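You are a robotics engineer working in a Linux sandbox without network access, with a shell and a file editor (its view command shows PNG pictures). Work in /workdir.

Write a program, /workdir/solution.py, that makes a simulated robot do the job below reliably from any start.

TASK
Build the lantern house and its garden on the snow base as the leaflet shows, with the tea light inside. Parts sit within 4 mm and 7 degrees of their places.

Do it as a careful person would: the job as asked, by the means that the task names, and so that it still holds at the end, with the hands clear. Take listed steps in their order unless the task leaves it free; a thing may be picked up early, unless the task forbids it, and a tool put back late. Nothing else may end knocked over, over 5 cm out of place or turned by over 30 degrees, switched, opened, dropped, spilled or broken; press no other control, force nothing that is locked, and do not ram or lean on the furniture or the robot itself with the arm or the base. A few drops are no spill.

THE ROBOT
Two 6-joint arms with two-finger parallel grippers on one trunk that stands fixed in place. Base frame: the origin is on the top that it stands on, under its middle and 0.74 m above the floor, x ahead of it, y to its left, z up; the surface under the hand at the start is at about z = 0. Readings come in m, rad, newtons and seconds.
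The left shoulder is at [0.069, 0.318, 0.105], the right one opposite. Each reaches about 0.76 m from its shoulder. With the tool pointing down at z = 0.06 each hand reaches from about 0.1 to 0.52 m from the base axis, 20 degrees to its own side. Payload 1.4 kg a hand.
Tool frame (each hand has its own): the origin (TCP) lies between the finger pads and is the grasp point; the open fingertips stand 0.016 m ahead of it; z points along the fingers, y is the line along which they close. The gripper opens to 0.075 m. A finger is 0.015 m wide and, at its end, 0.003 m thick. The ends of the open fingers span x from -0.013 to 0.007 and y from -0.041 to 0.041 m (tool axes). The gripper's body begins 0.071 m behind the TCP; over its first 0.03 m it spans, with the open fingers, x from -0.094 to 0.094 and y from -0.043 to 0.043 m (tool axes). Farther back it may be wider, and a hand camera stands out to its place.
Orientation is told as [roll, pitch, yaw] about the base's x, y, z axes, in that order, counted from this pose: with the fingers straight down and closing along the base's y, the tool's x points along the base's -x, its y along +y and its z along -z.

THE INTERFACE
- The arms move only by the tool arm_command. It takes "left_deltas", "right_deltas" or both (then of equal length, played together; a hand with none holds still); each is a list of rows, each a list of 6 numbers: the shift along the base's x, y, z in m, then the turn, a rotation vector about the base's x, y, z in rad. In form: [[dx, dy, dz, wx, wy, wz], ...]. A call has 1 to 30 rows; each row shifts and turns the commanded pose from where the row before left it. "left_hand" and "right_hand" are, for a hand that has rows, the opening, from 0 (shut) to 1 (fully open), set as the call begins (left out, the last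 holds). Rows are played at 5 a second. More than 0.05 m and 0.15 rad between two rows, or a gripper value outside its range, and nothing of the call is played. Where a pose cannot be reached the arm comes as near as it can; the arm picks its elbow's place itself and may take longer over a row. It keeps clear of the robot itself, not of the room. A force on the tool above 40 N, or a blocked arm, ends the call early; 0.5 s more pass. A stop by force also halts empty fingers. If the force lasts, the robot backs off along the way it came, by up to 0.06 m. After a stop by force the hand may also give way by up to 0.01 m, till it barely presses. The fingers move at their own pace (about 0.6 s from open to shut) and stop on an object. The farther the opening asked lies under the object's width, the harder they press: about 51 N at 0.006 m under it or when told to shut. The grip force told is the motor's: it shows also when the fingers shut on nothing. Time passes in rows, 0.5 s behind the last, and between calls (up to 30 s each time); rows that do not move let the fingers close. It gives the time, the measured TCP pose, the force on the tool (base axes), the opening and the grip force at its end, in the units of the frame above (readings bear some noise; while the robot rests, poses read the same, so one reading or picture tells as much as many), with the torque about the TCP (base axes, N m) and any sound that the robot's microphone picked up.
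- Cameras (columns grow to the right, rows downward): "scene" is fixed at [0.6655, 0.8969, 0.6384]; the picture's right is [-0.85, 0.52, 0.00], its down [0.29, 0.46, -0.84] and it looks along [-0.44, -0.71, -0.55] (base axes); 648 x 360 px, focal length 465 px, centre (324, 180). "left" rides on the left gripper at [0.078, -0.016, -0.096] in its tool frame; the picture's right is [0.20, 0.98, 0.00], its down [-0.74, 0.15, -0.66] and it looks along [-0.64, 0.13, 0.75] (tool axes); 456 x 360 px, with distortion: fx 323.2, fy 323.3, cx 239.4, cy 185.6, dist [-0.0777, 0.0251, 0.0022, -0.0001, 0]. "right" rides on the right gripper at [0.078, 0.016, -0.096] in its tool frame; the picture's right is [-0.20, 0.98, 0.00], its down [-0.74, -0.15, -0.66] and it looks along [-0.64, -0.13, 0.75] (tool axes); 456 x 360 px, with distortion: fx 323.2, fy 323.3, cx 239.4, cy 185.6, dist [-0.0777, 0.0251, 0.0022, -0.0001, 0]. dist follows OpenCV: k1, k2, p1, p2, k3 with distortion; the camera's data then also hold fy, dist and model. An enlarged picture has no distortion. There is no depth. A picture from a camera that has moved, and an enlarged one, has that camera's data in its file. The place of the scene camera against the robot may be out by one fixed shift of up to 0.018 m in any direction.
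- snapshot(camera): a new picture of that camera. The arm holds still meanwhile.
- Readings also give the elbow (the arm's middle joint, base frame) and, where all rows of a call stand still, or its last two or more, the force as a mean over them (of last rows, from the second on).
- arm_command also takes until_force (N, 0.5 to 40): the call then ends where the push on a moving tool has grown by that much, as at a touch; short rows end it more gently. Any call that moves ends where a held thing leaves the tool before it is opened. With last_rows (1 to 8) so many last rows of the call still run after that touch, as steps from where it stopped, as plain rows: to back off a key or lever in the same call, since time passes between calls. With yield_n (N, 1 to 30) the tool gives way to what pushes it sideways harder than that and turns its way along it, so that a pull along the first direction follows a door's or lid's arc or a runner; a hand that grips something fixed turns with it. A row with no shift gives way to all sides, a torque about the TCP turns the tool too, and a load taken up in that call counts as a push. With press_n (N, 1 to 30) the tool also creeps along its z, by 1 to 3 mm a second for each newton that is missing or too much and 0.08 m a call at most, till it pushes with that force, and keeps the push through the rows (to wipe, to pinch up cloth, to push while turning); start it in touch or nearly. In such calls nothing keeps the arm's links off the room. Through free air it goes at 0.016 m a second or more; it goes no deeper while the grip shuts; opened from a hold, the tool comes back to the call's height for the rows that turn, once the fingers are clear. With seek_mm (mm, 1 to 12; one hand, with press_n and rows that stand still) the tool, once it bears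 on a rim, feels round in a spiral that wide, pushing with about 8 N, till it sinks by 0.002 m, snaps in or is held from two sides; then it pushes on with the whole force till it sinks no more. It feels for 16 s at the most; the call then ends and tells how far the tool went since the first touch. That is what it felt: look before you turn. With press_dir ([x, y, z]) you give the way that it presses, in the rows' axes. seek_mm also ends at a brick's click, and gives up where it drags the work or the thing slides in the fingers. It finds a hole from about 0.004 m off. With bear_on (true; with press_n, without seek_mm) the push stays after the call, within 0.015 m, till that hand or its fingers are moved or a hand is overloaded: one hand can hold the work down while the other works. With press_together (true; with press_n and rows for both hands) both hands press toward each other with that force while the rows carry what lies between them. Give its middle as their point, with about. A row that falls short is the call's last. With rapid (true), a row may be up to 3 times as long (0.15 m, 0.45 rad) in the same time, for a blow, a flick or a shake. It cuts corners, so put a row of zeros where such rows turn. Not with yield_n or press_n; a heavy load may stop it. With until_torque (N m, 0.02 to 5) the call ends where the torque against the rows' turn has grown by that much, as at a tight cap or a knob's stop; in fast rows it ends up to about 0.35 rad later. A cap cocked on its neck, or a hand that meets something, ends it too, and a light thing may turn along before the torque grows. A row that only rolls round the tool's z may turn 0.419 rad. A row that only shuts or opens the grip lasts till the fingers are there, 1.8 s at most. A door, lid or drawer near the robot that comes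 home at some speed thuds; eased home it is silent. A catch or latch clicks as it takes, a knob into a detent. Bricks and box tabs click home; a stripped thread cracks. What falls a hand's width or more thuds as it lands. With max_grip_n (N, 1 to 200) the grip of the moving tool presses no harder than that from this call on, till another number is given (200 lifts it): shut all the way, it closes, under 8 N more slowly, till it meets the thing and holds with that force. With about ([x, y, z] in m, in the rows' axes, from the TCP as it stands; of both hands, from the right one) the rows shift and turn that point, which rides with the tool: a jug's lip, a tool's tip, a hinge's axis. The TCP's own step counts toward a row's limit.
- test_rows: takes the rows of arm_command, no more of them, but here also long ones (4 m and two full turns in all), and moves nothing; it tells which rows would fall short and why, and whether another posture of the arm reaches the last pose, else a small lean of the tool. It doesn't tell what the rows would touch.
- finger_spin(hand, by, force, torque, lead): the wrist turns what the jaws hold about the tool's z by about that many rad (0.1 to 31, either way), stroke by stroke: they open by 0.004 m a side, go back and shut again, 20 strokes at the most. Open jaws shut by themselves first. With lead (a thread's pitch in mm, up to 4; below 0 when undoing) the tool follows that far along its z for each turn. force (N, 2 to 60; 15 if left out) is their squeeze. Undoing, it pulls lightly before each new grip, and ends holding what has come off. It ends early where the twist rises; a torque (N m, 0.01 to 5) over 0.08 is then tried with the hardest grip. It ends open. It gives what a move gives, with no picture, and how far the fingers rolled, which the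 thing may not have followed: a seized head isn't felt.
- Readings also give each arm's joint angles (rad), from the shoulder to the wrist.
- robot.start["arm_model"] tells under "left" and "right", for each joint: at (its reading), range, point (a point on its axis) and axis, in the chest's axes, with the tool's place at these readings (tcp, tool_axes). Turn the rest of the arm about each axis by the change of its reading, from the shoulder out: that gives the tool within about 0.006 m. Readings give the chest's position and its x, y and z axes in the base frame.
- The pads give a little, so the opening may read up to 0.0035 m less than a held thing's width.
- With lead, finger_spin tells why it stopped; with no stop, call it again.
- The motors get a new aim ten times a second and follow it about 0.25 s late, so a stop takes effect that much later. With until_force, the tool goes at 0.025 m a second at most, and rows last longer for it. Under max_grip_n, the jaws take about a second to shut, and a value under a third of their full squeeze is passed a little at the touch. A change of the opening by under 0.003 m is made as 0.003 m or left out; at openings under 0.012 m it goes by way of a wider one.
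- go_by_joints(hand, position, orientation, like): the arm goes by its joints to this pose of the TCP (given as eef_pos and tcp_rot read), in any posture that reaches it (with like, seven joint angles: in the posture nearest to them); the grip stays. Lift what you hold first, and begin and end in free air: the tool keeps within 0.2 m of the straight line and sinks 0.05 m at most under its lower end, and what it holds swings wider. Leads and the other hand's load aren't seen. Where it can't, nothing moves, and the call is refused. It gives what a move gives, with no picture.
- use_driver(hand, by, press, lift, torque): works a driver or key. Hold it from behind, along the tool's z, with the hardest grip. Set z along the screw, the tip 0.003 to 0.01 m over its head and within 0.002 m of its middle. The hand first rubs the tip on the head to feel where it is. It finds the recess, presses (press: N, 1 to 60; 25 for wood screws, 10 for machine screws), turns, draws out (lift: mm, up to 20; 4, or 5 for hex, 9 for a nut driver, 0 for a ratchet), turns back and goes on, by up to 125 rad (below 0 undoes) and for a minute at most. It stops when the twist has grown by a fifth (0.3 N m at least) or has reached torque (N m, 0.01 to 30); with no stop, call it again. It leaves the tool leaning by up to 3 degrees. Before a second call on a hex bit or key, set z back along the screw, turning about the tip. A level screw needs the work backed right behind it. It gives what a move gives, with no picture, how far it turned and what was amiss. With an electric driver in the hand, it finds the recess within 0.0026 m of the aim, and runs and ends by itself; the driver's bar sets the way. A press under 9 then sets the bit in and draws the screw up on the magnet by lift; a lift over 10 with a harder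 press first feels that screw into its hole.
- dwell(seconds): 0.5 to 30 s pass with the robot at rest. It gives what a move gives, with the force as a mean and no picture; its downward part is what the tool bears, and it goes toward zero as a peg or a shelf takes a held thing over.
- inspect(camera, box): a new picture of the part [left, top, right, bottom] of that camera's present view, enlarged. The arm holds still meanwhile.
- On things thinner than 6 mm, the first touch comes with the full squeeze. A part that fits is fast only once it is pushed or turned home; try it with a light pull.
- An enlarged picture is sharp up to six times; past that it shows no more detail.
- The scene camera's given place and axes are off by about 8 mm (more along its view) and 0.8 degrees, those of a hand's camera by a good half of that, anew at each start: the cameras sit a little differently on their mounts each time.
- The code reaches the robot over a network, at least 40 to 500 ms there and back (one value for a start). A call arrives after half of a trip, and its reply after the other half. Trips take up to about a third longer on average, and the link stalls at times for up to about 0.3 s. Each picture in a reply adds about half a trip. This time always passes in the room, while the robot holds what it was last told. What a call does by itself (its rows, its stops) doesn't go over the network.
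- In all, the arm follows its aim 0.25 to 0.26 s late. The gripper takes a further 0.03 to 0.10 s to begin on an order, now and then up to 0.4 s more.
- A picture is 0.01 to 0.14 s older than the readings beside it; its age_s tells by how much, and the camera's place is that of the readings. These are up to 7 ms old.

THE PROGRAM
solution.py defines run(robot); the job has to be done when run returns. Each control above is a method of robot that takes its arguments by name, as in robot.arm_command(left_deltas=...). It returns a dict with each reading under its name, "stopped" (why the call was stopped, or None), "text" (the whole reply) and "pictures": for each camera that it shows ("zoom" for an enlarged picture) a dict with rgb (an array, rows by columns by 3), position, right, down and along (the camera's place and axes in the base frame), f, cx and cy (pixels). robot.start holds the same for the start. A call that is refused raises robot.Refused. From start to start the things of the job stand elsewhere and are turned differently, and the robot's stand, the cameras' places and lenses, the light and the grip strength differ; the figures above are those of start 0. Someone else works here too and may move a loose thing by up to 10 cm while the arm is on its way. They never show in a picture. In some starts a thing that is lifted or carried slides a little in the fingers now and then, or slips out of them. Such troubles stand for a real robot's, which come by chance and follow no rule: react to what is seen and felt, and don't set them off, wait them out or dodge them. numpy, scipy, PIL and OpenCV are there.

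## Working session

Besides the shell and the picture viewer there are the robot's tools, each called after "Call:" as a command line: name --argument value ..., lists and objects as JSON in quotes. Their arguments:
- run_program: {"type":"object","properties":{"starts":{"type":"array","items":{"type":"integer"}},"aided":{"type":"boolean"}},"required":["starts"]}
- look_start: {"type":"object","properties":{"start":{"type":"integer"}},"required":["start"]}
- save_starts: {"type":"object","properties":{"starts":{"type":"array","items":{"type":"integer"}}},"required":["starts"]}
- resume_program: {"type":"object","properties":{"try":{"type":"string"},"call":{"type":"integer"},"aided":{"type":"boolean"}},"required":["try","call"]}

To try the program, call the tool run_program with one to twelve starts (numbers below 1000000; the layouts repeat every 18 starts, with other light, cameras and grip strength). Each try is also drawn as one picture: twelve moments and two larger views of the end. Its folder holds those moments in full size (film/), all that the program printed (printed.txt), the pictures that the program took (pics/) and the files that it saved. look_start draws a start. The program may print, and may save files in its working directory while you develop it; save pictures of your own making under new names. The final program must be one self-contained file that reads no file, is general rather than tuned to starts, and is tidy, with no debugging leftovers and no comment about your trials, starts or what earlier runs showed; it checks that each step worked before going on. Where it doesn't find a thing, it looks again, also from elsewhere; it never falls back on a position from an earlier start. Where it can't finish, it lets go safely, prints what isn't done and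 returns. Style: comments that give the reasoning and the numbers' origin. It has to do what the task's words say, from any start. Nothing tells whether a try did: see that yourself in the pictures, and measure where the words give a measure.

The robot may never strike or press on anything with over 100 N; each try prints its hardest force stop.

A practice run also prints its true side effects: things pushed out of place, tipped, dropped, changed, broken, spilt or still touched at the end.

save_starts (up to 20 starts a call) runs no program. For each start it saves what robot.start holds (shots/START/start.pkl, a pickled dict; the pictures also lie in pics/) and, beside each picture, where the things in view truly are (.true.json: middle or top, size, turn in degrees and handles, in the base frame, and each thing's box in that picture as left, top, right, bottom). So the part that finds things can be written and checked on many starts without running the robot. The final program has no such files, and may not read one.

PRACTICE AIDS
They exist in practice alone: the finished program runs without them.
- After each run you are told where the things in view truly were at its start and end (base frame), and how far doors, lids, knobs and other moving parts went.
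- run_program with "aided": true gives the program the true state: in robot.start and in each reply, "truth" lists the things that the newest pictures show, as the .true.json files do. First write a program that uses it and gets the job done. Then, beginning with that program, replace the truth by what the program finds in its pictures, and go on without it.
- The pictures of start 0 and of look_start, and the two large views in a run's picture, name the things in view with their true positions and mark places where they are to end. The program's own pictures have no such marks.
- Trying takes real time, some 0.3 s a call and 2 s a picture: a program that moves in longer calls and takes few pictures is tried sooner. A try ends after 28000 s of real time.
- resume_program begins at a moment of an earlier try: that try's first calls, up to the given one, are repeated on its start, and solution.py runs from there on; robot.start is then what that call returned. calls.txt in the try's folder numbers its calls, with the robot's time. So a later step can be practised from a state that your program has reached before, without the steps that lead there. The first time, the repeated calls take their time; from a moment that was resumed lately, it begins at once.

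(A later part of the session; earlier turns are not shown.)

```bash
cd /workdir && sed -n 1000,1440p solution.py
```

```text
                T = turn(2, RANDOM.uniform(0, 2 * np.pi, share)) @ RANDOM.choice(rests, share)
                point = apply(T, RANDOM.choice(body.skin[which == n, :1], share))[:, 0]
                ground = picture.on_level(RANDOM.choice(at, share, p=chance / chance.sum()), point[:, 2])
                poses.append(pose(p=(ground - point) * LEVEL) @ T)
    return np.vstack(poses + [np.zeros((0, 4, 4))])


def tumbles(thing, count=3000):
    """Ways in which a fallen thing may lie or lean, with its lowest point on the table or on a board."""
    T = pose(Rotation.random(count, RANDOM).as_matrix())
    T[::3] = RANDOM.choice(thing.rests, len(T[::3]))
    return shift(z=RANDOM.choice([0, BLOCK_TOP, BASE_TOP], count) * MM - apply(T, thing.body.dots)[..., 2].min(1)) @ T


def refine(pictures, thing, poses, possible, loose=0.0, keep=4):
    """The best few distinct poses, with their agreement, after shaking the guesses about less and less.

    They stay on their level unless `loose` lets them rise and tilt, at 1 as freely as they shift and turn.
    """
    body = thing.body
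    marks = body.middle + body.radius * np.eye(3)
    for size, count in ((0.3, 48), (0.2, 32), (0.13, 20), (0.08, 12), (0.05, 8), (0.03, 6), (0.015, keep)):
        poses = poses[possible(poses)]
        batches = np.array_split(poses, len(poses) // 1000 + 1)
        value = np.concatenate([agreement(pictures, body, batch, max(size, 0.1) * body.radius) for batch in batches])
        order = np.argsort(-value)[:1000]
        places, best = apply(poses, marks), []
        while len(order) and len(best) < count:
            best.append(order[0])
            twins = apply(poses[order[0]] @ thing.guises, marks)
            order = order[norm(places[order, None] - twins).max(2).min(1) > 0.5 * body.radius]
        poses, value = poses[best], value[best]
        if count == keep or not len(poses):
            return poses, value
        poses = np.repeat(poses, 900 // count, 0)
        shake = RANDOM.normal(size=(len(poses), 6)) * size * RANDOM.uniform(0.1, 1, (len(poses), 1))
        shake[::900 // count] = 0
        shake *= [body.radius, body.radius, loose * body.radius, loose, loose, 1]
        poses = stepped(poses @ pose(p=body.middle), shake) @ pose(p=-body.middle)


# ---------------------------------------------------------------- an arm as it truly stands
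# The motors read each joint a few degrees off, shoulder and elbow sag with reach, and the camera sits a little off
# its mount. These fourteen errors are fitted to pictures of the fingers and of the base.

USUAL_ERRORS = np.r_[np.zeros(6), 0.04, 0.03, np.zeros(6)]
ERROR_SPREAD = np.r_[[2.2 * DEG] * 6, 0.015, 0.015, [4 * MM] * 3, [0.4 * DEG] * 3]
PLAY = np.r_[[0.6 * MM] * 3, [0.15 * DEG] * 3]           # what such a fit leaves unexplained at the camera


def camera_pose(data):
    return pose(rot(rotvec(np.stack([data["right"], data["down"], data["along"]], 1))), data["position"])


def joint_errors(errors, q):
    """True joint angles less their readings."""
    elbow, wrist = (x[..., None] for x in hand_reach(q))
    return errors[:6] + (elbow + wrist) * errors[6] * np.eye(6)[1] + wrist * errors[7] * np.eye(6)[2]


class Sighting:
    """Where a camera saw the base from joint readings q or, without q, its own fingers."""

    def __init__(self, arm, picture, fit, q=None):
        self.arm, self.q, self.seen = arm, q, inv(picture.pose) @ fit.pose
        play = np.diag(PLAY ** 2) * (0.01 if q is None else 1)
        spread = np.linalg.inv(fit.information + np.diag(ERROR_SPREAD[8:] ** -2) / 100) + play
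        self.weight = np.linalg.inv(np.linalg.cholesky(spread))

    def miss(self, errors, base):
        mount = self.arm.nominal_mount @ stepped(np.eye(4), errors[8:])
        tool = base if self.q is None else forward(self.arm.hand, self.q + joint_errors(errors, self.q))
        return self.weight @ step_between(np.eye(4), inv(tool @ mount) @ base @ inv(self.seen))


def calibrate(arms, sightings, base):
    """Fit the arms' errors to the sightings. Gives the pose of the base, which lies flat on the table."""
    def misses(x):
        errors = {arm: USUAL_ERRORS + ERROR_SPREAD * e for arm, e in zip(arms, x[3:].reshape(len(arms), -1))}
        T = standing(x[0] / 100, x[1] / 100, 0, x[2] / 30)
        each = [s.miss(errors[s.arm], T) for s in sightings]
        return np.concatenate([x[3:]] + [miss / (1 + miss @ miss / 40) ** 0.25 for miss in each])

    first = np.r_[100 * base[:2, 3], 30 * yaw_of(base), *[(arm.errors - USUAL_ERRORS) / ERROR_SPREAD for arm in arms]]
    x = least_squares(misses, first, xtol=1e-4, ftol=1e-4).x
    for arm, e in zip(arms, x[3:].reshape(len(arms), -1)):
        arm.errors = USUAL_ERRORS + ERROR_SPREAD * e
    return standing(x[0] / 100, x[1] / 100, 0, x[2] / 30)


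def rocking(poses, point, angles):
    """The tool pose(s), rocked about one point of the tool by these angles (mrad) in ever other directions.

    Friction holds each joint up to 6 mrad short of its command. Rocking keeps all of them moving, and as it dies away
    it leaves them about in the middle of that band."""
    phases = 2.4 * np.arange(len(angles))
    turns = np.array(angles)[:, None] / 1000 * np.stack([np.cos(phases), np.sin(phases), 0.6 * np.cos(1.3 * phases)], 1)
    return stepped(poses @ pose(p=point), np.c_[0 * turns, turns]) @ pose(p=-point)


class Trouble(Exception):
    """A step did not work out."""


class Arm:
    """One arm. Poses and joint angles are the true ones, as far as they are known, unless they are called readings."""

    def __init__(self, robot, hand):
        self.robot, self.hand = robot, hand
        self.errors, self.doubt = USUAL_ERRORS, 0.025     # doubt: how far the hand may be from where it is thought
        self.load, self.load_width, self.slipped = None, 0, False
        self.trail = []                                   # recent postures: the way into a tight spot is also a way out
        self.refused = []                                 # postures that the robot found too near its own body
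        self.read(robot.start)
        self.command, self.trim = self.reading, np.zeros(6)
        self.lens = Lens(robot.start["pictures"][hand])
        self.nominal_mount = inv(self.reading) @ camera_pose(robot.start["pictures"][hand])

    def read(self, reply):
        R = Rotation.from_euler("xyz", reply[self.hand + "_tcp_rot"]).as_matrix()
        self.reading = pose(R, reply[self.hand + "_eef_pos"]) @ FINGERS_DOWN
        self.gap, self.force = reply[self.hand + "_finger_gap"], np.array(reply[self.hand + "_wrist_force"])

    def joints_at(self, reading):
        q = inverse(self.hand, reading)[0]
        return q + joint_errors(self.errors, q)

    def readings_of(self, q):
        return q - joint_errors(self.errors, q - joint_errors(self.errors, q))

    @property
    def q(self):
        return self.joints_at(self.reading)

    @property
    def pose(self):
        return forward(self.hand, self.q)

    @property
    def mount(self):
        return self.nominal_mount @ stepped(np.eye(4), self.errors[8:])

    def reach(self, T):
        """Joint angles for tool poses, and how far they stay from their ends, be it truly or as read."""
        q, room = inverse(self.hand, T)
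        return q, np.minimum(room, joint_room(self.readings_of(q)))

    def send(self, commands, **options):
        """Play the commanded poses, which are readings. The robot takes rows to four decimals, so each row makes up for
        the rounding of the one before."""
        rows, passed = [], []
        for goal in commands:
            for command in line(self.command, goal, 0.045, 0.14):
                rows.append(step_between(self.command, command).round(4).tolist())
                self.command = stepped(self.command, rows[-1])
                passed.append(command)
        for first in range(0, len(rows), 30):
            reply = self.robot.arm_command(**{self.hand + "_deltas": rows[first:first + 30]}, **options)
            self.read(reply)
            short = re.search(r"out of reach.*\(row (\d+): ([^;)]*)", reply["text"])
            if short and "body" in short[2]:
                self.refused.append(self.joints_at(passed[first + int(short[1]) - 1]))
            if reply["stopped"] or "out of reach" in reply["text"]:
                self.command, self.slipped = self.reading, "left the tool" in reply["text"]
                raise Trouble(f"the {self.hand} arm stopped: {reply['stopped'] or 'a pose was out of reach'}")

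    def play(self, path, rest=1):
        """Go through the joint angles, one row for each, and stand still for `rest` rows.

        Near its own body the robot bends rows without a word and counts on from there. In free air that shows as a miss
        beyond what sag and friction leave."""
        self.trim, self.trail = np.zeros(6), [*self.trail, *path[::3]][-20:]
        self.send(forward(self.hand, self.readings_of(np.array([*path] + [path[-1]] * rest))))
        if rest and not alike(self.command, self.reading, 7 * MM, 1.5 * DEG):
            self.command = self.reading

    def aim(self, T):
        """The reading(s) at which the tool has pose(s) T."""
        return forward(self.hand, self.readings_of(inverse(self.hand, T)[0]))

    def follow(self, poses, stride=0.008):
        """Move the tool straight to the first of the poses, and on through the others, one row for each."""
        commands = stepped(self.aim(np.array(poses)), self.trim)
        self.send([*line(self.command, commands[0], stride, 5 * stride), *commands[1:]])

    def settle(self, T, point, within):
        """Ask again, allowing for what is missing, till this point of the tool is where it should be. Gives the miss.

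        The hand sags by 3 mm at most; with twice that, something is in its way."""
        for _ in range(4):
            self.follow(rocking(T, point, (18, 15, 12, 9, 6, 3, 0, 0)))
            miss = norm(apply(T, point[None]) - apply(self.pose, point[None]))[0]
            if not within < miss < 6 * MM:
                break
            self.trim += 0.7 * step_between(self.reading, self.aim(T))
        return miss

    def downward(self, point):
        """How the command has to move, for each metre that it sinks, so that this point of the tool pushes straight down.

        The three big joints are equally stiff springs (80 N m a radian), and they give more readily one way than another."""
        levers = (apply(forward(self.hand, self.q + 1e-4 * np.eye(6)[:3]), point[None]) - apply(self.pose, point[None]))[:, 0]
        give = levers[:, 2] @ levers
        return -give / give[2]

    def set_gap(self, gap, rows=2, **options):
        self.send([self.command] * rows, **{self.hand + "_hand": float(np.clip(gap / FULL_GAP, 0, 1))}, **options)

    def blind(self, gap, lens):
        """The pixels that the gripper covers."""
        return lens.cover([apply(inv(self.mount), lump) for lump in gripper_lumps(gap)], round(lens.focal[0] / 160))

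    def look(self, middle=None, radius=None):
        """A picture. If what lies within a radius about a place would fill less than half of it, that part enlarged."""
        size, half = self.lens.size, np.inf
        if radius:
            seen = apply(inv(self.pose @ self.mount), middle[None])[0]
            half = max(self.lens.focal[1] * radius / seen[2], size[1] / 12)
        if half < size[1] / 3:
            centre = np.clip(self.lens.pixels(seen), half, size - half)
            box = np.r_[centre - half, centre + half].astype(int).tolist()
            shot = Shot(self, self.robot.inspect(camera=self.hand, box=box)["pictures"]["zoom"])
        else:
            shot = Shot(self, self.robot.snapshot(camera=self.hand)["pictures"][self.hand])
        self.reading = shot.reading
        return shot

    def cargo(self):
        return self.load and (self.load.body, self.load.on_host)

    def holds(self, width):
        """The pads give by up to 3.5 mm."""
        return max(width - 5 * MM, 0.7 * MM) < self.gap < width + 3 * MM

    def balls(self, q, gap, load=None):
        """Centres and radii of the balls of the links, then the gripper, then a load: (body, pose in the tool)."""
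        in_tool = tool_balls(self.hand, gap)
        if load:
            skin = load[0].skin[::len(load[0].skin) // 250 + 1, 0]
            in_tool = np.vstack([in_tool, np.insert(apply(load[1], skin), 3, 0, 1)])
        groups = LINK_BALLS + (in_tool,)
        centres = [apply(T, balls[:, :3]) for T, balls in zip(link_frames(self.hand, q), groups)]
        return np.concatenate(centres, -2), np.concatenate([balls[:, 3] for balls in groups])

    def lumps(self):
        centres, radii = self.balls(self.q, self.gap)
        cube = np.stack(combinations(*[[-0.8, 0.8]] * 3), 1)
        return list(centres[:LINK_COUNT, None] + radii[:LINK_COUNT, None, None] * cube)

    def as_obstacles(self, margin, q=None):
        centres, radii = self.balls(self.q if q is None else q, self.gap)
        return [(Balls(centres[k], radii[k]), np.eye(4), margin) for k in (slice(LINK_COUNT), slice(LINK_COUNT, None))]


class Shot(Picture):
    """A picture from a hand's camera."""

    def __init__(self, arm, data):
        super().__init__(data, None)
        self.arm, self.gap = arm, arm.gap
        self.reading = camera_pose(data) @ inv(arm.nominal_mount)
        self.locate()

    def locate(self):
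        self.q = self.arm.joints_at(self.reading)
        self.pose = forward(self.arm.hand, self.q) @ self.arm.mount
        self.blind = self.arm.blind(self.gap, self.lens)

    def sight_fingers(self):
        """The camera may sit up to 9 mm off, which is more than a finger's thickness, so the fit starts from many places."""
        fingers, tool = finger_lines(self.gap), forward(self.arm.hand, self.q)
        self.blind = 0 * self.blind
        starts = self.pose @ shift(*combinations(*[np.linspace(-7, 7, 5) * MM] * 2)) @ inv(self.pose) @ tool
        fits = [Fit(fingers, tool, [self], ERROR_SPREAD[8:], self.pose, (10, 8, 5, 3, 3), start=T) for T in starts]
        fit = max(fits, key=lambda fit: fit.count)
        return [Sighting(self.arm, self, fit)] if fit.support > 0.4 else []


# ---------------------------------------------------------------- keeping clear

CEILING = 0.125                                          # no loose thing is taller, so a hand above it is safe from moved ones
TRAVEL_GAP = 0.02
JOINT_LEVER = np.array([0.35, 0.4, 0.3, 0.2, 0.18, 0.1])  # about how far the hand moves with a radian of each joint
# The foot, shoulder and upper arm are as big as test_rows shows the robot to take them.
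FOOT = Body(block(70, 204, 57), rod(43, 0, 105))
SHOULDER_RADIUS, UPPER_ARM_RADIUS = 0.047, 0.038
MAST = Body(rod(50, 0, 90), rod(42, 0, 700, at=spot(0, 0, 60) @ turn(1, -0.29)))
WALL = Body(block(2400, 400, 1200))
STAND = Body(block(420, 190, 50))
# The cameras cannot look behind the robot, where walls and shelves may stand; the arms stay out of there.
UNSEEN = [(WALL, spot(-430, 0, 0, 90), 0)] + [(WALL, spot(x, s * y, 0), 0) for s in (1, -1) for x, y in ((-1190, 640), (0, 960))]


def foot_pose(hand):
    return pose(p=arm_foot(hand) * LEVEL)


def own_gaps(arm, q, centres, radii):
    """The least gap between the hand's balls and the arm's own foot, shoulder and upper arm."""
    hand, radii = centres[:, LINK_COUNT - 3:], radii[LINK_COUNT - 3:]
    upper = apply(inv(link_frames(arm.hand, q)[0]), hand)
    from_axis = upper - np.clip(upper[..., 2:], 0, UPPER_ARM) * EZ
    apart = np.minimum(norm(upper) - SHOULDER_RADIUS, norm(from_axis) - UPPER_ARM_RADIUS) - radii
    return np.minimum(clearance(hand, radii, [(FOOT, foot_pose(arm.hand), 0)]), apart.min(1))


def gaps(arm, q, obstacles, gap, load=None):
    """For each posture, the gaps to each of the obstacles, the arm itself and the table, and its lowest height.

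    The robot keeps clear of itself by its readings. Mostly it lets the hand go 2 mm nearer than these shapes say, but at
    the fingertips it may want up to 10 mm more; so the margin grows with each posture that it has refused."""
    centres, radii = arm.balls(q, gap, load)
    low = (centres[..., 2] - radii)[:, 2:].min(1)         # the first two balls belong to the shoulder
    own = own_gaps(arm, q, centres, radii)
    near = own < 0.035
    if near.any():
        readings = arm.readings_of(q[near])
        own[near] = np.minimum(own[near], own_gaps(arm, readings, *arm.balls(readings, gap)) + (2 - 4 * len(arm.refused[:3])) * MM)
    refused = [norm((q - each) * JOINT_LEVER) - 0.02 for each in arm.refused]
    return np.column_stack([clearances(centres, radii, obstacles), own, low + 5 * MM, *refused]), low


def dense(corners, spacing=0.006):
    """Postures close together on the straight lines between these."""
    lengths = np.r_[0, np.cumsum(norm(np.diff(corners, axis=0) * JOINT_LEVER))]
    at = np.linspace(0, lengths[-1], int(lengths[-1] / spacing) + 2)
    return np.stack([np.interp(at, lengths, joint) for joint in np.transpose(corners)], 1)


def paced(hand, path, strides=0.04):
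    """Rows along a dense path that move the hand by `strides` at most, and less at its start and end."""
    T = forward(hand, path)
    steps = step_between(T[:-1], T[1:])
    lengths = np.maximum(norm(steps[:, :3]), 0.3 * norm(steps[:, 3:])) + 1e-9
    gone = np.cumsum(lengths)
    strides = np.minimum(strides, 0.008 + 0.5 * np.minimum(gone, gone[-1] - gone))
    rows = np.r_[0, np.cumsum(lengths / strides)]
    at = np.linspace(0, rows[-1], int(rows[-1]) + 2)[1:]
    return np.stack([np.interp(at, rows, joint) for joint in path.T], 1)


def lifted(arm, q, count):
    """Postures above this one. The wrist cannot point straight down high up, so they also lean outward and draw in."""
    T = forward(arm.hand, q)
    out = unit((place_of(T) - arm_foot(arm.hand)) * LEVEL)
    rise, lean, draw = RANDOM.uniform([0.015, -0.3, -0.3], [0.2, 1, 1], (count, 3)).T
    lean, draw = (np.maximum(x, 0)[:, None] * rise[:, None] for x in (lean, draw))
    q, room = arm.reach(stepped(T, np.c_[rise[:, None] * EZ - draw * out, 5 * lean * np.cross(out, EZ)]))
    return q[room > 0.03]


def route(arm, start, goal, obstacles, gap, load=None):
    """Rows of joint angles from start to goal, or None.

    Away from both ends they keep a wide gap and stay high; where that finds no way, a smaller `share` of both will do."""
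    ends = np.array([start, goal])
    end_poses, (end_gaps, end_lows) = forward(arm.hand, ends), gaps(arm, ends, obstacles, gap, load)
    end_gaps = np.minimum(end_gaps, np.maximum(end_gaps.min(1, keepdims=True), 4 * MM))[:, None]
    least_room = min(0.03, joint_room(ends).min() - 0.01)

    def leeway(q):
        """The gap at each posture, or -1 where it is too small or the hand too low."""
        apart = step_between(end_poses[:, None], forward(arm.hand, q))
        turned_by = 0.05 * norm(apart[..., 3:])
        gain = 0.1 * share * (norm(apart[..., :3]) + turned_by)[..., None]
        needed = (np.minimum(end_gaps, share * end_gaps) - 2 * MM + gain).min(0)
        floor = (end_lows[:, None] - 0.012 + share * (1.2 * norm(apart[..., :2]) + turned_by)).min(0)
        have, low = gaps(arm, q, obstacles, gap, load)
        free = (have >= np.minimum(needed, TRAVEL_GAP)).all(1) & (low >= np.minimum(floor, CEILING)) & (joint_room(q) > least_room)
        return np.where(free, np.maximum(have.min(1), 0), -1)

    for spread, share in ((0.1, 0.85), (0.3, 0.7), (0.2, 0.55), (0.6, 0.55), (0.3, 0.4), (0.2, 0.25)):
        above = np.vstack([ends, lifted(arm, start, 50), lifted(arm, goal, 50), *arm.trail])
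        a, b = RANDOM.choice(above, (2, 100))
        nodes = np.vstack([above[2:], a + RANDOM.random((100, 1)) * (b - a) + RANDOM.normal(0, spread, (100, 6))])
        nodes = np.vstack([ends, nodes[leeway(nodes) >= 0]])
        lengths, checked = cdist(nodes * JOINT_LEVER, nodes * JOINT_LEVER) + 0.01, np.zeros((len(nodes),) * 2, bool)
        for _ in range(120):
            following = dijkstra(lengths, indices=1, return_predecessors=True)[1]
            chain = [0]
            while following[chain[-1]] >= 0:
                chain.append(following[chain[-1]])
            if chain[-1] != 1:
                break
            for i, j in zip(chain, chain[1:]):
                blocked = [] if checked[i, j] else leeway(dense(nodes[[i, j]], 0.012)) < 0
                if any(blocked):
                    lengths[i, j] = lengths[j, i] = np.inf
                    near = i if blocked.argmax() <= blocked[::-1].argmax() else j
                    lengths[near, ~checked[near]] *= 1.25     # other ways from beside an obstacle are likely to meet it too
                    lengths[:, near] = lengths[near]
                    break
                checked[i, j] = checked[j, i] = True
            else:
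                path = dense(nodes[chain])
                return paced(arm.hand, path, np.clip(1.2 * leeway(path)[1:], 0.01, 0.04))


# ---------------------------------------------------------------- where to look from

def views(arm, points, obstacles, distances):
    """Free postures above the ceiling that look at some of the points, and which points each of them shows.

    Near the arm's foot few views are within its reach, so the most promising of many are shaken about and sifted again."""
    least, most = [-np.pi, -np.pi, 0.1, distances[0], 0, -0.2], [np.pi, np.pi, 1.15, distances[1], 0.35, 0.2]
    draws, targets = RANDOM.uniform(least, most, (30000, 6)), RANDOM.choice(points, 30000)
    for keep in (500, 800):
        azimuth, roll, tilt, distance, up, aside = draws.T
        cameras = (pose(p=targets) @ turn(2, azimuth) @ turn(1, np.pi - tilt) @ turn(2, roll)
                   @ shift(z=-distance) @ turn(0, -up) @ turn(1, aside))
        q, room = arm.reach(cameras @ inv(arm.mount))
        best = np.argsort(-np.minimum(room, 0.1), kind="stable")[:keep]
        again = RANDOM.choice(best, 15000)
        draws, targets = np.clip(RANDOM.normal(draws[again], [0.25, 0.25, 0.15, 0.03, 0.1, 0.1]), least, most), targets[again]
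    q, cameras = (x[best[room[best] > 0.1]] for x in (q, cameras))
    have, low = gaps(arm, q, obstacles, arm.gap, arm.cargo())
    free = (have.min(1) > TRAVEL_GAP) & (low > CEILING + arm.doubt)
    q, seen = q[free], apply(inv(cameras[free]), points)
    margin = cv2.dilate(np.pad(arm.blind(arm.gap, arm.lens)[1:-1, 1:-1], 1, constant_values=1), np.ones((21, 21), np.uint8))
    return q, (sample(margin, arm.lens.pixels(seen), outside=1) < 0.01) & (norm(seen) < 1.5 * distances[1])


def viewpoints(arm, points, distances, obstacles, screens):
    """Such postures, which points each shows past the screens, and the lines from the points to the cameras."""
    q, shown = (x[:200] for x in views(arm, points, obstacles, distances))
    eyes = place_of(forward(arm.hand, q) @ arm.mount)
    covered = hidden(np.repeat(eyes, len(points), 0), np.tile(points, (len(eyes), 1)), [*screens, (MAST, np.eye(4), 0)])
    return q, shown & ~covered.reshape(shown.shape), eyes - points.mean(0)


# ---------------------------------------------------------------- finding the things

# Joint angles after the first. Surveying, the camera looks down from 0.49 m and the hand stays within 0.21 m of the foot.
SURVEYING = [-0.70, 1.62, 1.44, 1.05, 1.85]
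PARKED = [-0.25, 0.75, 0.35, 1.57, 0.0]
SWEEP_END, SWEEP_STEP = 40 * DEG, 35 * DEG
# Big and plain things come first, so that they are not mistaken for the small ones.
SEARCH_ORDER = ("base", "rack", "garden block", "roof", "red gable", "left wall", "right wall", "white gable", "tall tree",
                "small tree", "tea light", "snowman", "chimney", "star", "fence", "hat")

# Doubts: how far something usually is, and at worst, from where it is thought (mm along, then degrees about, x, y and z).
```

```bash
cd /workdir && sed -n 1440,1800p solution.py
```

```text
# Doubts: how far something usually is, and at worst, from where it is thought (mm along, then degrees about, x, y and z).
# They are the misses that the arms' fitted errors leave, and the play of the parts.
UNITS = np.repeat([MM, DEG], 3)
FLAT = [3, 3, 1.5, 0.3, 0.3, 0.7], [10, 10, 2, 0.4, 0.4, 4]                      # a board that lies on the table
OTHER_ARM = [4, 4, 3, 0.5, 0.5, 0.7], [10, 10, 6, 1, 1, 2]                       # the same, seen by the other arm
STILL = [1.5, 1.5, 1, 0.2, 0.2, 0.5], FLAT[1]                                    # the same, seen again from the same place
LOOSE = [3, 3, 1.5, 0.7, 0.7, 3], [6, 6, 2, 4, 4, 10]                            # a part that is to be taken
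JUST_SEEN = [1.5, 1.5, 1, 0.5, 0.5, 1], LOOSE[1]
SEATED = [1.5, 1.5, 1, 0.7, 0.7, 0.7], [3, 3, 4, 4, 4, 4]                        # a part against the base
SIDELONG = [3, 3, 3, 2, 2, 1], [6, 6, 6, 8, 8, 4]                                # a part that one camera has seen
OFFERED = [5, 5, 5, 1.5, 1.5, 1.5], [12, 12, 12, 4, 4, 4]                        # a part in the other hand
SLID = [4, 1, 4, 2, 7, 2], [9, 1, 9, 2, 25, 2]                                   # a part in the fingers, in the tool's axes
HELD = [1.5, 0.4, 1.5, 0.8, 0.8, 0.5], *SLID
DABBED = [1.5, 0.4, 1.5, 0.8, 3, 0.5], *SLID                                     # a round part swivels when it is pushed
SLIDING = [1, 0, 1, 0, 1, 0]                                                     # the ways in which it can move there


class Scene:
    """What is known of the table, and the looks that find it out."""

    def __init__(self, robot):
        self.arms = [Arm(robot, hand) for hand in HANDS]
        self.things = kit()
        self.base, self.leaflet = self.things["base"], self.things["leaflet"]
        self.shots, self.sightings = [], []
        self.parking = {arm: np.r_[max(arm.q[0], 0), PARKED] for arm in self.arms}
        for arm in self.arms:
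            self.sightings += Shot(arm, robot.start["pictures"][arm.hand]).sight_fingers()

    def other(self, arm):
        return self.arms[arm is self.arms[0]]

    def bodies(self, but=()):
        return [(t.body, t.pose, 0) for t in self.things.values() if t.placed and t not in but]

    def borne(self, thing):
        """What the thing bears, and where each is in its frame."""
        direct = {t: t.on_host for t in self.things.values() if t.host is thing}
        return {**direct, **{top: T @ on for t, T in direct.items() for top, on in self.borne(t).items()}}

    def whole(self, thing, parts):
        """The shape of the thing with these of the parts that it bears."""
        pieces = [piece for t, T in self.borne(thing).items() if t in parts for piece in t.body.pieces_at(T)]
        return Body(*thing.body.pieces, *pieces) if pieces else thing.body

    def obstacles(self, arm, but=(), alone=False):
        """Everything that this arm must keep clear of; `alone`, once the other is parked.

        The room's wall is right behind the leaflet."""
        other = self.other(arm)
        fixed = [(MAST, np.eye(4), 0), (FOOT, foot_pose(other.hand), 0), *UNSEEN,
                 *other.as_obstacles(0.015, self.parking[other] if alone else None)]
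        if self.leaflet.found:
            fixed.append((WALL, self.leaflet.pose @ spot(0, 290, 0), 0))
        return [(body, T, margin + arm.doubt) for body, T, margin in fixed + self.bodies([arm.load, *but])]

    def travel(self, arm, goal, but=(), rest=1):
        rows = route(arm, arm.q, goal, self.obstacles(arm, but), arm.gap, arm.cargo())
        if rows is None:
            raise Trouble(f"the {arm.hand} arm finds no free way")
        arm.play(rows, rest)

    def park(self, arm):
        if np.abs(arm.q - self.parking[arm]).max() > 0.15:
            self.travel(arm, self.parking[arm], rest=0)

    def look(self, arm, *window):
        shot = arm.look(*window)
        fixed = [(MAST, np.eye(4))] + [(FOOT, foot_pose(hand)) for hand in HANDS]
        lumps = [apply(T, lump) for body, T in fixed for lump in body.lumps]
        shot.robot_lumps = lumps + arm.lumps() + self.other(arm).lumps()
        if self.base.found:
            top = apply(self.base.pose, self.base.body.top)
            shot.balance(top[~hidden(place_of(shot.pose), top, self.bodies([self.base]))])
        self.shots.append(shot)
        return shot

    def go_to_any(self, arm, postures):
        """Go to the first of these postures that the arm can get to, and tell whether there was one."""
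        for q in postures[:3]:
            rows = route(arm, arm.q, q, self.obstacles(arm), arm.gap, arm.cargo())
            if rows is not None:
                arm.play(rows, rest=2)
                return True

    def look_from(self, arm, postures, *window):
        self.park(self.other(arm))
        return self.go_to_any(arm, postures) and self.look(arm, *window)

    def watch(self, arm, points, worth, tool, mount, screens):
        """Send an arm where it sees these points, each of its own worth, across the line of sight of the camera on this
        tool and best along that tool's closing line. Tells whether it got there."""
        q, shown, lines = viewpoints(arm, points, (0.25, 0.75), self.obstacles(arm) + self.other(arm).as_obstacles(0.035), screens)
        own = unit(place_of(tool @ mount) - points.mean(0))
        prices = norm(lines) - shown @ worth - np.abs(unit(lines) @ tool[:3, 1]) + 2 * (unit(lines) @ own) ** 2
        return self.go_to_any(arm, q[np.argsort(prices)])

    def first_sweep(self):
        """Nothing is known yet, so each arm draws in over its foot and only turns from there towards the middle."""
        for arm in self.arms:
            q = arm.q
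            rise = inverse(arm.hand, stepped(arm.pose, np.r_[0.03 * EZ, turn(2, -SIDE[arm.hand] * q[0])[:3, :3] @ EY * -0.12]))[0]
            arm.play(paced(arm.hand, dense([q, rise, [q[0], -0.5, 1.6, 1.3, *q[4:]], [q[0], *SURVEYING]])))
        for arm in self.arms:
            start = arm.q[0]
            for swing in np.linspace(start, SWEEP_END, int(np.ceil((SWEEP_END - start) / SWEEP_STEP)) + 1):
                arm.play(paced(arm.hand, dense([arm.q, [swing, *SURVEYING]])), rest=2)
                self.look(arm)
            arm.play(paced(arm.hand, dense([arm.q, [self.parking[arm][0], *SURVEYING], self.parking[arm]])), rest=0)

    def within_reach(self, poses):
        places = place_of(poses) * LEVEL
        near = np.hypot(places[:, 0] - arm_foot("left")[0], np.maximum(np.abs(places[:, 1]) - arm_foot("left")[1], 0)) < 0.68
        return near & (clearance(places[:, None] + 0.1 * EZ, np.zeros(1), UNSEEN) > 0.02)

    def sight_base(self, shot):
        """Find the base in one picture, however the camera may point, and keep what that tells about the arm."""
        def possible(T):
            near = norm(place_of(T) - place_of(self.base.pose)) < 0.12 if self.base.found else self.within_reach(T)
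            return near & (np.abs(T[:, 2, 3]) < 0.06) & (tilt_of(T) < 0.15)

        poses = refine([shot], self.base, guesses([shot], self.base.body, self.base.rests, 3000), possible, 0.35, 3)[0]
        starts = [T @ guise for T in poses for guise in self.base.guises] + [self.base.pose] * self.base.found
        fits = [Fit(self.base.body, T, [shot], [0.03] * 3 + [0.1] * 3, shot.pose, (16, 10, 7, 6, 4, 3, 2)) for T in starts]
        fit = max(fits, key=Fit.merit, default=None)
        if fit and fit.support > 0.75 and fit.count > 170:
            self.sightings.append(Sighting(shot.arm, shot, fit, inverse(shot.arm.hand, shot.reading)[0]))
            self.base.pose = calibrate(self.arms, self.sightings, self.base.pose if self.base.found else fit.pose)
            for each in self.shots:
                each.locate()

    def sighted(self, arm):
        return [s.q for s in self.sightings if s.arm is arm and s.q is not None]

    def calibrate_arm(self, arm, wanted=4):
        """Look at the base from postures that differ as much as may be."""
        wanted += len(self.sighted(arm))
        for _ in range(8):
            points = apply(self.base.pose, self.base.body.top[::3])
            q, shown = views(arm, points, self.obstacles(arm), (0.22, 0.55))
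            novelty = cdist(q, np.reshape(self.sighted(arm) + [arm.q], (-1, 6))).min(1)
            shot = self.look_from(arm, q[np.argsort(-np.minimum(shown.mean(1), 0.7) * 6 - np.minimum(novelty, 2))])
            if shot:
                self.sight_base(shot)
            if len(self.sighted(arm)) >= wanted:
                arm.doubt = 0
                return

    def search(self, thing, shots, possible, rests=None, poses=None):
        """The likeliest pose of a thing, with what it bears, and how well the pictures bear it out.

        It rests on the table, unless other rests or whole poses are given to start from."""
        borne, loose = self.borne(thing), rests is not None or poses is not None
        for shot in shots:
            shot.known = shot.table.copy()
            shot.explain(shot.robot_lumps, (BLACK, SLATE, WHITE))
            for t in self.things.values():
                if t.found and t is not thing and t not in borne:
                    shot.explain([apply(t.pose, lump) for lump in t.body.lumps], None if t.printed else t.body.paints)
        sought = Thing(thing.name, self.whole(thing, borne), guises=2) if borne else thing
        if poses is None:
            poses = guesses(shots, sought.body, rests if loose else sought.rests, 3000 * (1 + 4 * loose))
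        poses = refine(shots, sought, poses, possible, loose, 3 + 2 * loose)[0]
        if len(sought.guises) == 2 > len(sought.turns):
            poses = (poses[:2, None] @ sought.guises).reshape(-1, 4, 4)
        best, doubt = (None, 0), [0.01] * 3 + [0.2] * 3 if loose else [0.02, 0.02, 0.002, 0.01, 0.01, 0.2]
        for T in poses:
            fit = Fit(sought.body, T, shots, doubt, reaches=(8, 6, 4, 3), obstacles=self.bodies([thing, *borne]))
            score = fit.support * agreement(shots, sought.body, fit.pose[None], 0.1 * sought.body.radius)[0]
            if score > best[1]:
                best = fit.pose, score
        return best

    def look_at(self, thing, T, arm=None, towards=None, side=np.zeros(3)):
        """A slanting picture of the thing if it has pose T, from near by or else enlarged.

        If it may be, it is taken by the given arm, not far from its posture `towards`, and from the thing's given side."""
        near = np.array([0.17, 0.27]) + 1.3 * thing.body.radius
        for arms, distances in (([arm] if arm else self.arms, near), (self.arms, (near[0], 0.7))):
            options = []
            for each in arms:
                screens = self.bodies([thing, *self.borne(thing), each.load])
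                q, shown, lines = viewpoints(each, apply(T, thing.body.dots), distances, self.obstacles(each, alone=True), screens)
                shown = shown.mean(1)
                way = norm((q - (towards if each is arm else each.q)) * JOINT_LEVER)
                prices = (way + 2 * np.abs(unit(lines)[:, 2] - 0.8) - 2 * shown - 2 * unit(lines) @ T[:3, :3] @ side
                          + norm(lines) + bool(each.load))
                options += [(price, each, posture) for price, posture in zip(prices[shown > 0.3], q[shown > 0.3])]
            for _, each, posture in sorted(options, key=lambda option: option[0])[:4]:
                shot = self.look_from(each, [posture], apply(T, thing.body.middle[None])[0], thing.body.radius + 0.08)
                if shot:
                    return shot

    def search_fallen(self, thing, shots, possible, tries):
        """The same for a part that may lie or lean anyhow. One try in three finds such a pose; the table is likelier."""
        def free(T):
            dots = apply(T, thing.body.dots)
            room = np.minimum(dots[..., 2].min(1), clearance(dots, np.zeros(dots.shape[1]), others))
            return possible(T) & (room > -7 * MM)

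        others = self.bodies([thing, *self.missing()])
        found = [self.search(thing, shots, free, tumbles(thing)) for _ in range(tries)]
        return max([self.search(thing, shots, possible)] + [(T, 0.9 * score) for T, score in found], key=lambda each: each[1])

    def find(self, thing):
        """Search the pictures, and make sure of the best guess from near by; from two sides, if it may not be upright."""
        def near(T):
            return norm(place_of(T) - place_of(guess)) < thing.body.radius * (1 + fallen) + 0.03

        fallen = bool(thing.grips and thing.placed)
        guess, score = self.search_fallen(thing, self.shots, self.within_reach, 3 * fallen)
        shot = score > 0.02 and self.look_at(thing, guess)
        if not shot:
            return False
        T, score = self.search_fallen(thing, [shot], near, 4 * fallen)
        if score > 0.1 and (fallen or tilt_of(T) > 1):
            second = self.look_at(thing, T, shot.arm, shot.q, unit(np.cross(EZ, place_of(shot.pose) - place_of(T))) @ T[:3, :3])
            T, score = self.search_fallen(thing, [shot, second] if second else [shot], near, 8 * fallen)
        if score > (0.2 if thing.name == "hat" else 0.12):   # any dark corner is a little like the hat
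            line = place_of(shot.pose) - place_of(T)
            thing.put(None, pose(p=fallen * line * thing.sunk_by(T) / line[2]) @ T)
        return thing.found

    def give_up(self, thing):
        thing.lose()
        raise Trouble(f"the {thing.name} is not where it was")

    def review(self, board, arm):
        """Make sure of a board's pose with a clear view of it, if it may be by this arm."""
        shot = self.look_at(board, board.pose, arm, arm.q)
        if shot and self.track(board, shot, FLAT) is False:
            self.give_up(board)

    def missing(self):
        return [thing for thing in map(self.things.get, SEARCH_ORDER) if thing.root is thing and not thing.found]

    def take_stock(self):
        """Find all that is missing, in the pictures at hand and in as many more as it takes."""
        for thing in self.missing():
            shot = thing.placed and self.look_at(thing, thing.pose)
            if shot and self.track(thing, shot, FLAT, least=0.6):
                thing.lost = False
        for attempt in range(16):
            missing = self.missing()
            if not missing:
                return
            if not any([self.find(thing) for thing in missing]):
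                points = self.table_points()
                if missing[0].placed:
                    points = points[norm((points - place_of(missing[0].pose))[:, :2]) < 0.15 + 0.05 * attempt]
                self.look_around(points)
        raise Trouble(f"the {missing[0].name} is nowhere to be seen")

    def find_leaflet(self, shots):
        """It faces the base. Pale walls and floors look much like it, so one search alone may go astray."""
        def possible(T):
            x, y, _ = place_of(inv(T) @ self.base.pose).T
            return self.within_reach(T) & (np.abs(x) < -y)

        self.leaflet.pose = max((self.search(self.leaflet, shots, possible) for _ in range(4)), key=lambda found: found[1])[0]

    def survey(self):
        self.first_sweep()
        for shot in self.shots:
            self.sight_base(shot)
        if not self.base.found:
            raise Trouble("the base is nowhere to be seen")
        self.find_leaflet([shot for shot in self.shots if self.sighted(shot.arm)])
        for arm in self.arms:
            self.calibrate_arm(arm)
        self.find_leaflet(self.shots)
        if not self.leaflet.found:
            raise Trouble("the leaflet is nowhere to be seen")
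        self.take_stock()

    def fit(self, thing, shot, doubts, frame=None, least=0.4, rider=None, hints=()):
        """Fit a thing near where it is thought to be, along with the plates in its slots and another rider, if given.

        Gives False if it is not there, and None if too little of it is in view to say. It is off by about the first of the
        doubts unless a later one explains the picture well, and better; they hold about its foot unless a frame is given."""
        frame = pose(p=place_of(thing.pose)) if frame is None else frame
        roofed = self.things["roof"].host is thing           # the roof may make the walls lean
        riders = [t for t in self.borne(thing) if t.name in SLOTS and not roofed or t is rider]
        body, screens = self.whole(thing, riders), self.bodies([thing, *riders]) + self.other(shot.arm).as_obstacles(0)
        zoom = np.clip(shot.lens.focal[0] / norm(place_of(shot.pose) - place_of(frame)) / 1600, 1, shot.lens.focal[0] / 300)
        best, enough = None, max(30, 500 * thing.body.radius)
        better = 1.2 if thing.grips else 1.5                 # a board's long edges still fit when it is shifted along them
        for doubt, count, good, wider in zip(doubts * UNITS, (3, 9, 9), (0.7, 0.55, 0), (1, 1.7, 2.2)):
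            starts = [thing.pose, *hints, *moved(thing.pose, doubt * RANDOM.normal(size=(count, 6)), frame)]
            fit = max((Fit(body, thing.pose, [shot], doubt, frame, (8, 6, 4, 3, 2), screens, T, wider * zoom) for T in starts), key=Fit.merit)
            if best is None or fit.merit() > better * best.merit() and fit.support > 0.6 and fit.count > enough:
                best = fit
            if best.support > good or best.expected < enough:  # in a sliver, a wide look takes a shadow's edge for the thing's
                break
        if best.expected < enough:
            return best if best.support > 0.7 else None
        return best.support > least and best

    def track(self, thing, shot, *args, **options):
        """Move the thing to where the picture shows it."""
        fit = self.fit(thing, shot, *args, **options)
        if fit:
            thing.pose = fit.pose
        return fit

    def anchor(self, thing, shot, *args, **options):
        """Move the picture's camera till it shows the thing where that is thought to be."""
        fit = self.fit(thing, shot, *args, **options)
        if fit:
            shot.pose = thing.pose @ inv(fit.pose) @ shot.pose
        return fit

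    def table_points(self):
        """Places on the table, within reach, where a loose thing could stand. The leaflet's stand begins at its foot."""
        x, y = combinations(np.arange(-0.1, 0.72, 0.03), np.arange(-0.69, 0.7, 0.03))
        points = np.stack([x, y, 0.02 + 0 * x], 1)
        taken = [(WALL, self.leaflet.pose @ spot(0, y, 0), 0) for y in (290, 600)] + [(MAST, np.eye(4), 0)]
        taken += [(STAND, self.leaflet.pose, 0)] + [(FOOT, foot_pose(hand), 0) for hand in HANDS]
        return points[self.within_reach(pose(p=points)) & (clearance(points[:, None], np.zeros(1), taken) > 0.01)]

    def look_around(self, points):
        """Take the picture that shows most of those points that the pictures at hand show least.

        A point that proved to be hidden is wanted less too, as it may be hidden from everywhere."""
        wanted = np.ones(len(points))
        for shot in self.shots:
            eye = place_of(shot.pose)
            covered = hidden(eye, points + 0.01 * EZ, self.bodies() + [(MAST, np.eye(4), 0)])
            wanted *= 1 - shot.shows(shot.pixels(points)) * np.clip(1.8 - 2.4 * norm(points - eye), 0, 0.9) * (1 - 0.4 * covered)
        options = []
        for arm in self.arms:
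            q, shown = views(arm, points, self.obstacles(arm), (0.3, 0.45))
            gain = (shown @ wanted) * (1 if self.shots[-1].arm is arm else 0.8)
            if len(q) and not arm.doubt:
                options.append((gain.max(), arm, q[np.argsort(-gain)]))
        for _, arm, postures in sorted(options, key=lambda option: -option[0]):
            shot = self.look_from(arm, postures)
            if shot:
                return shot


# ---------------------------------------------------------------- how to hold a part

LEANS = np.r_[-170:-60:10, -60:60:5, 60:181:10] * DEG     # about the closing line; below 0 the camera sinks
SPARE = 0.012                                            # the fingers open this much wider than the part
BACK = 0.05                                              # the hand comes in, and leaves, along the fingers from this far
LIFT, HOVER = 0.013, 0.028                               # over its seat, a part is clear of it; and it is carried
RELAY = 6                                                # the price of taking a part anew on its way
MEETING_ROOM = [0.15, -0.25, 0.18], [0.55, 0.25, 0.4]    # the corners of the space in which a part changes hands


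def shortfall(value, least, enough):
    """A price that is nil from `enough` on, 1 at `least` and endless below."""
    return np.where(value < least, np.inf, np.clip((enough - value) / (enough - least), 0, 1) ** 2)


def cheapest(prices, count):
    """The indices of so many of the lowest prices that are not endless."""
    return zip(*np.unravel_index(np.argsort(prices, None)[:min(count, np.isfinite(prices).sum())], prices.shape))
```

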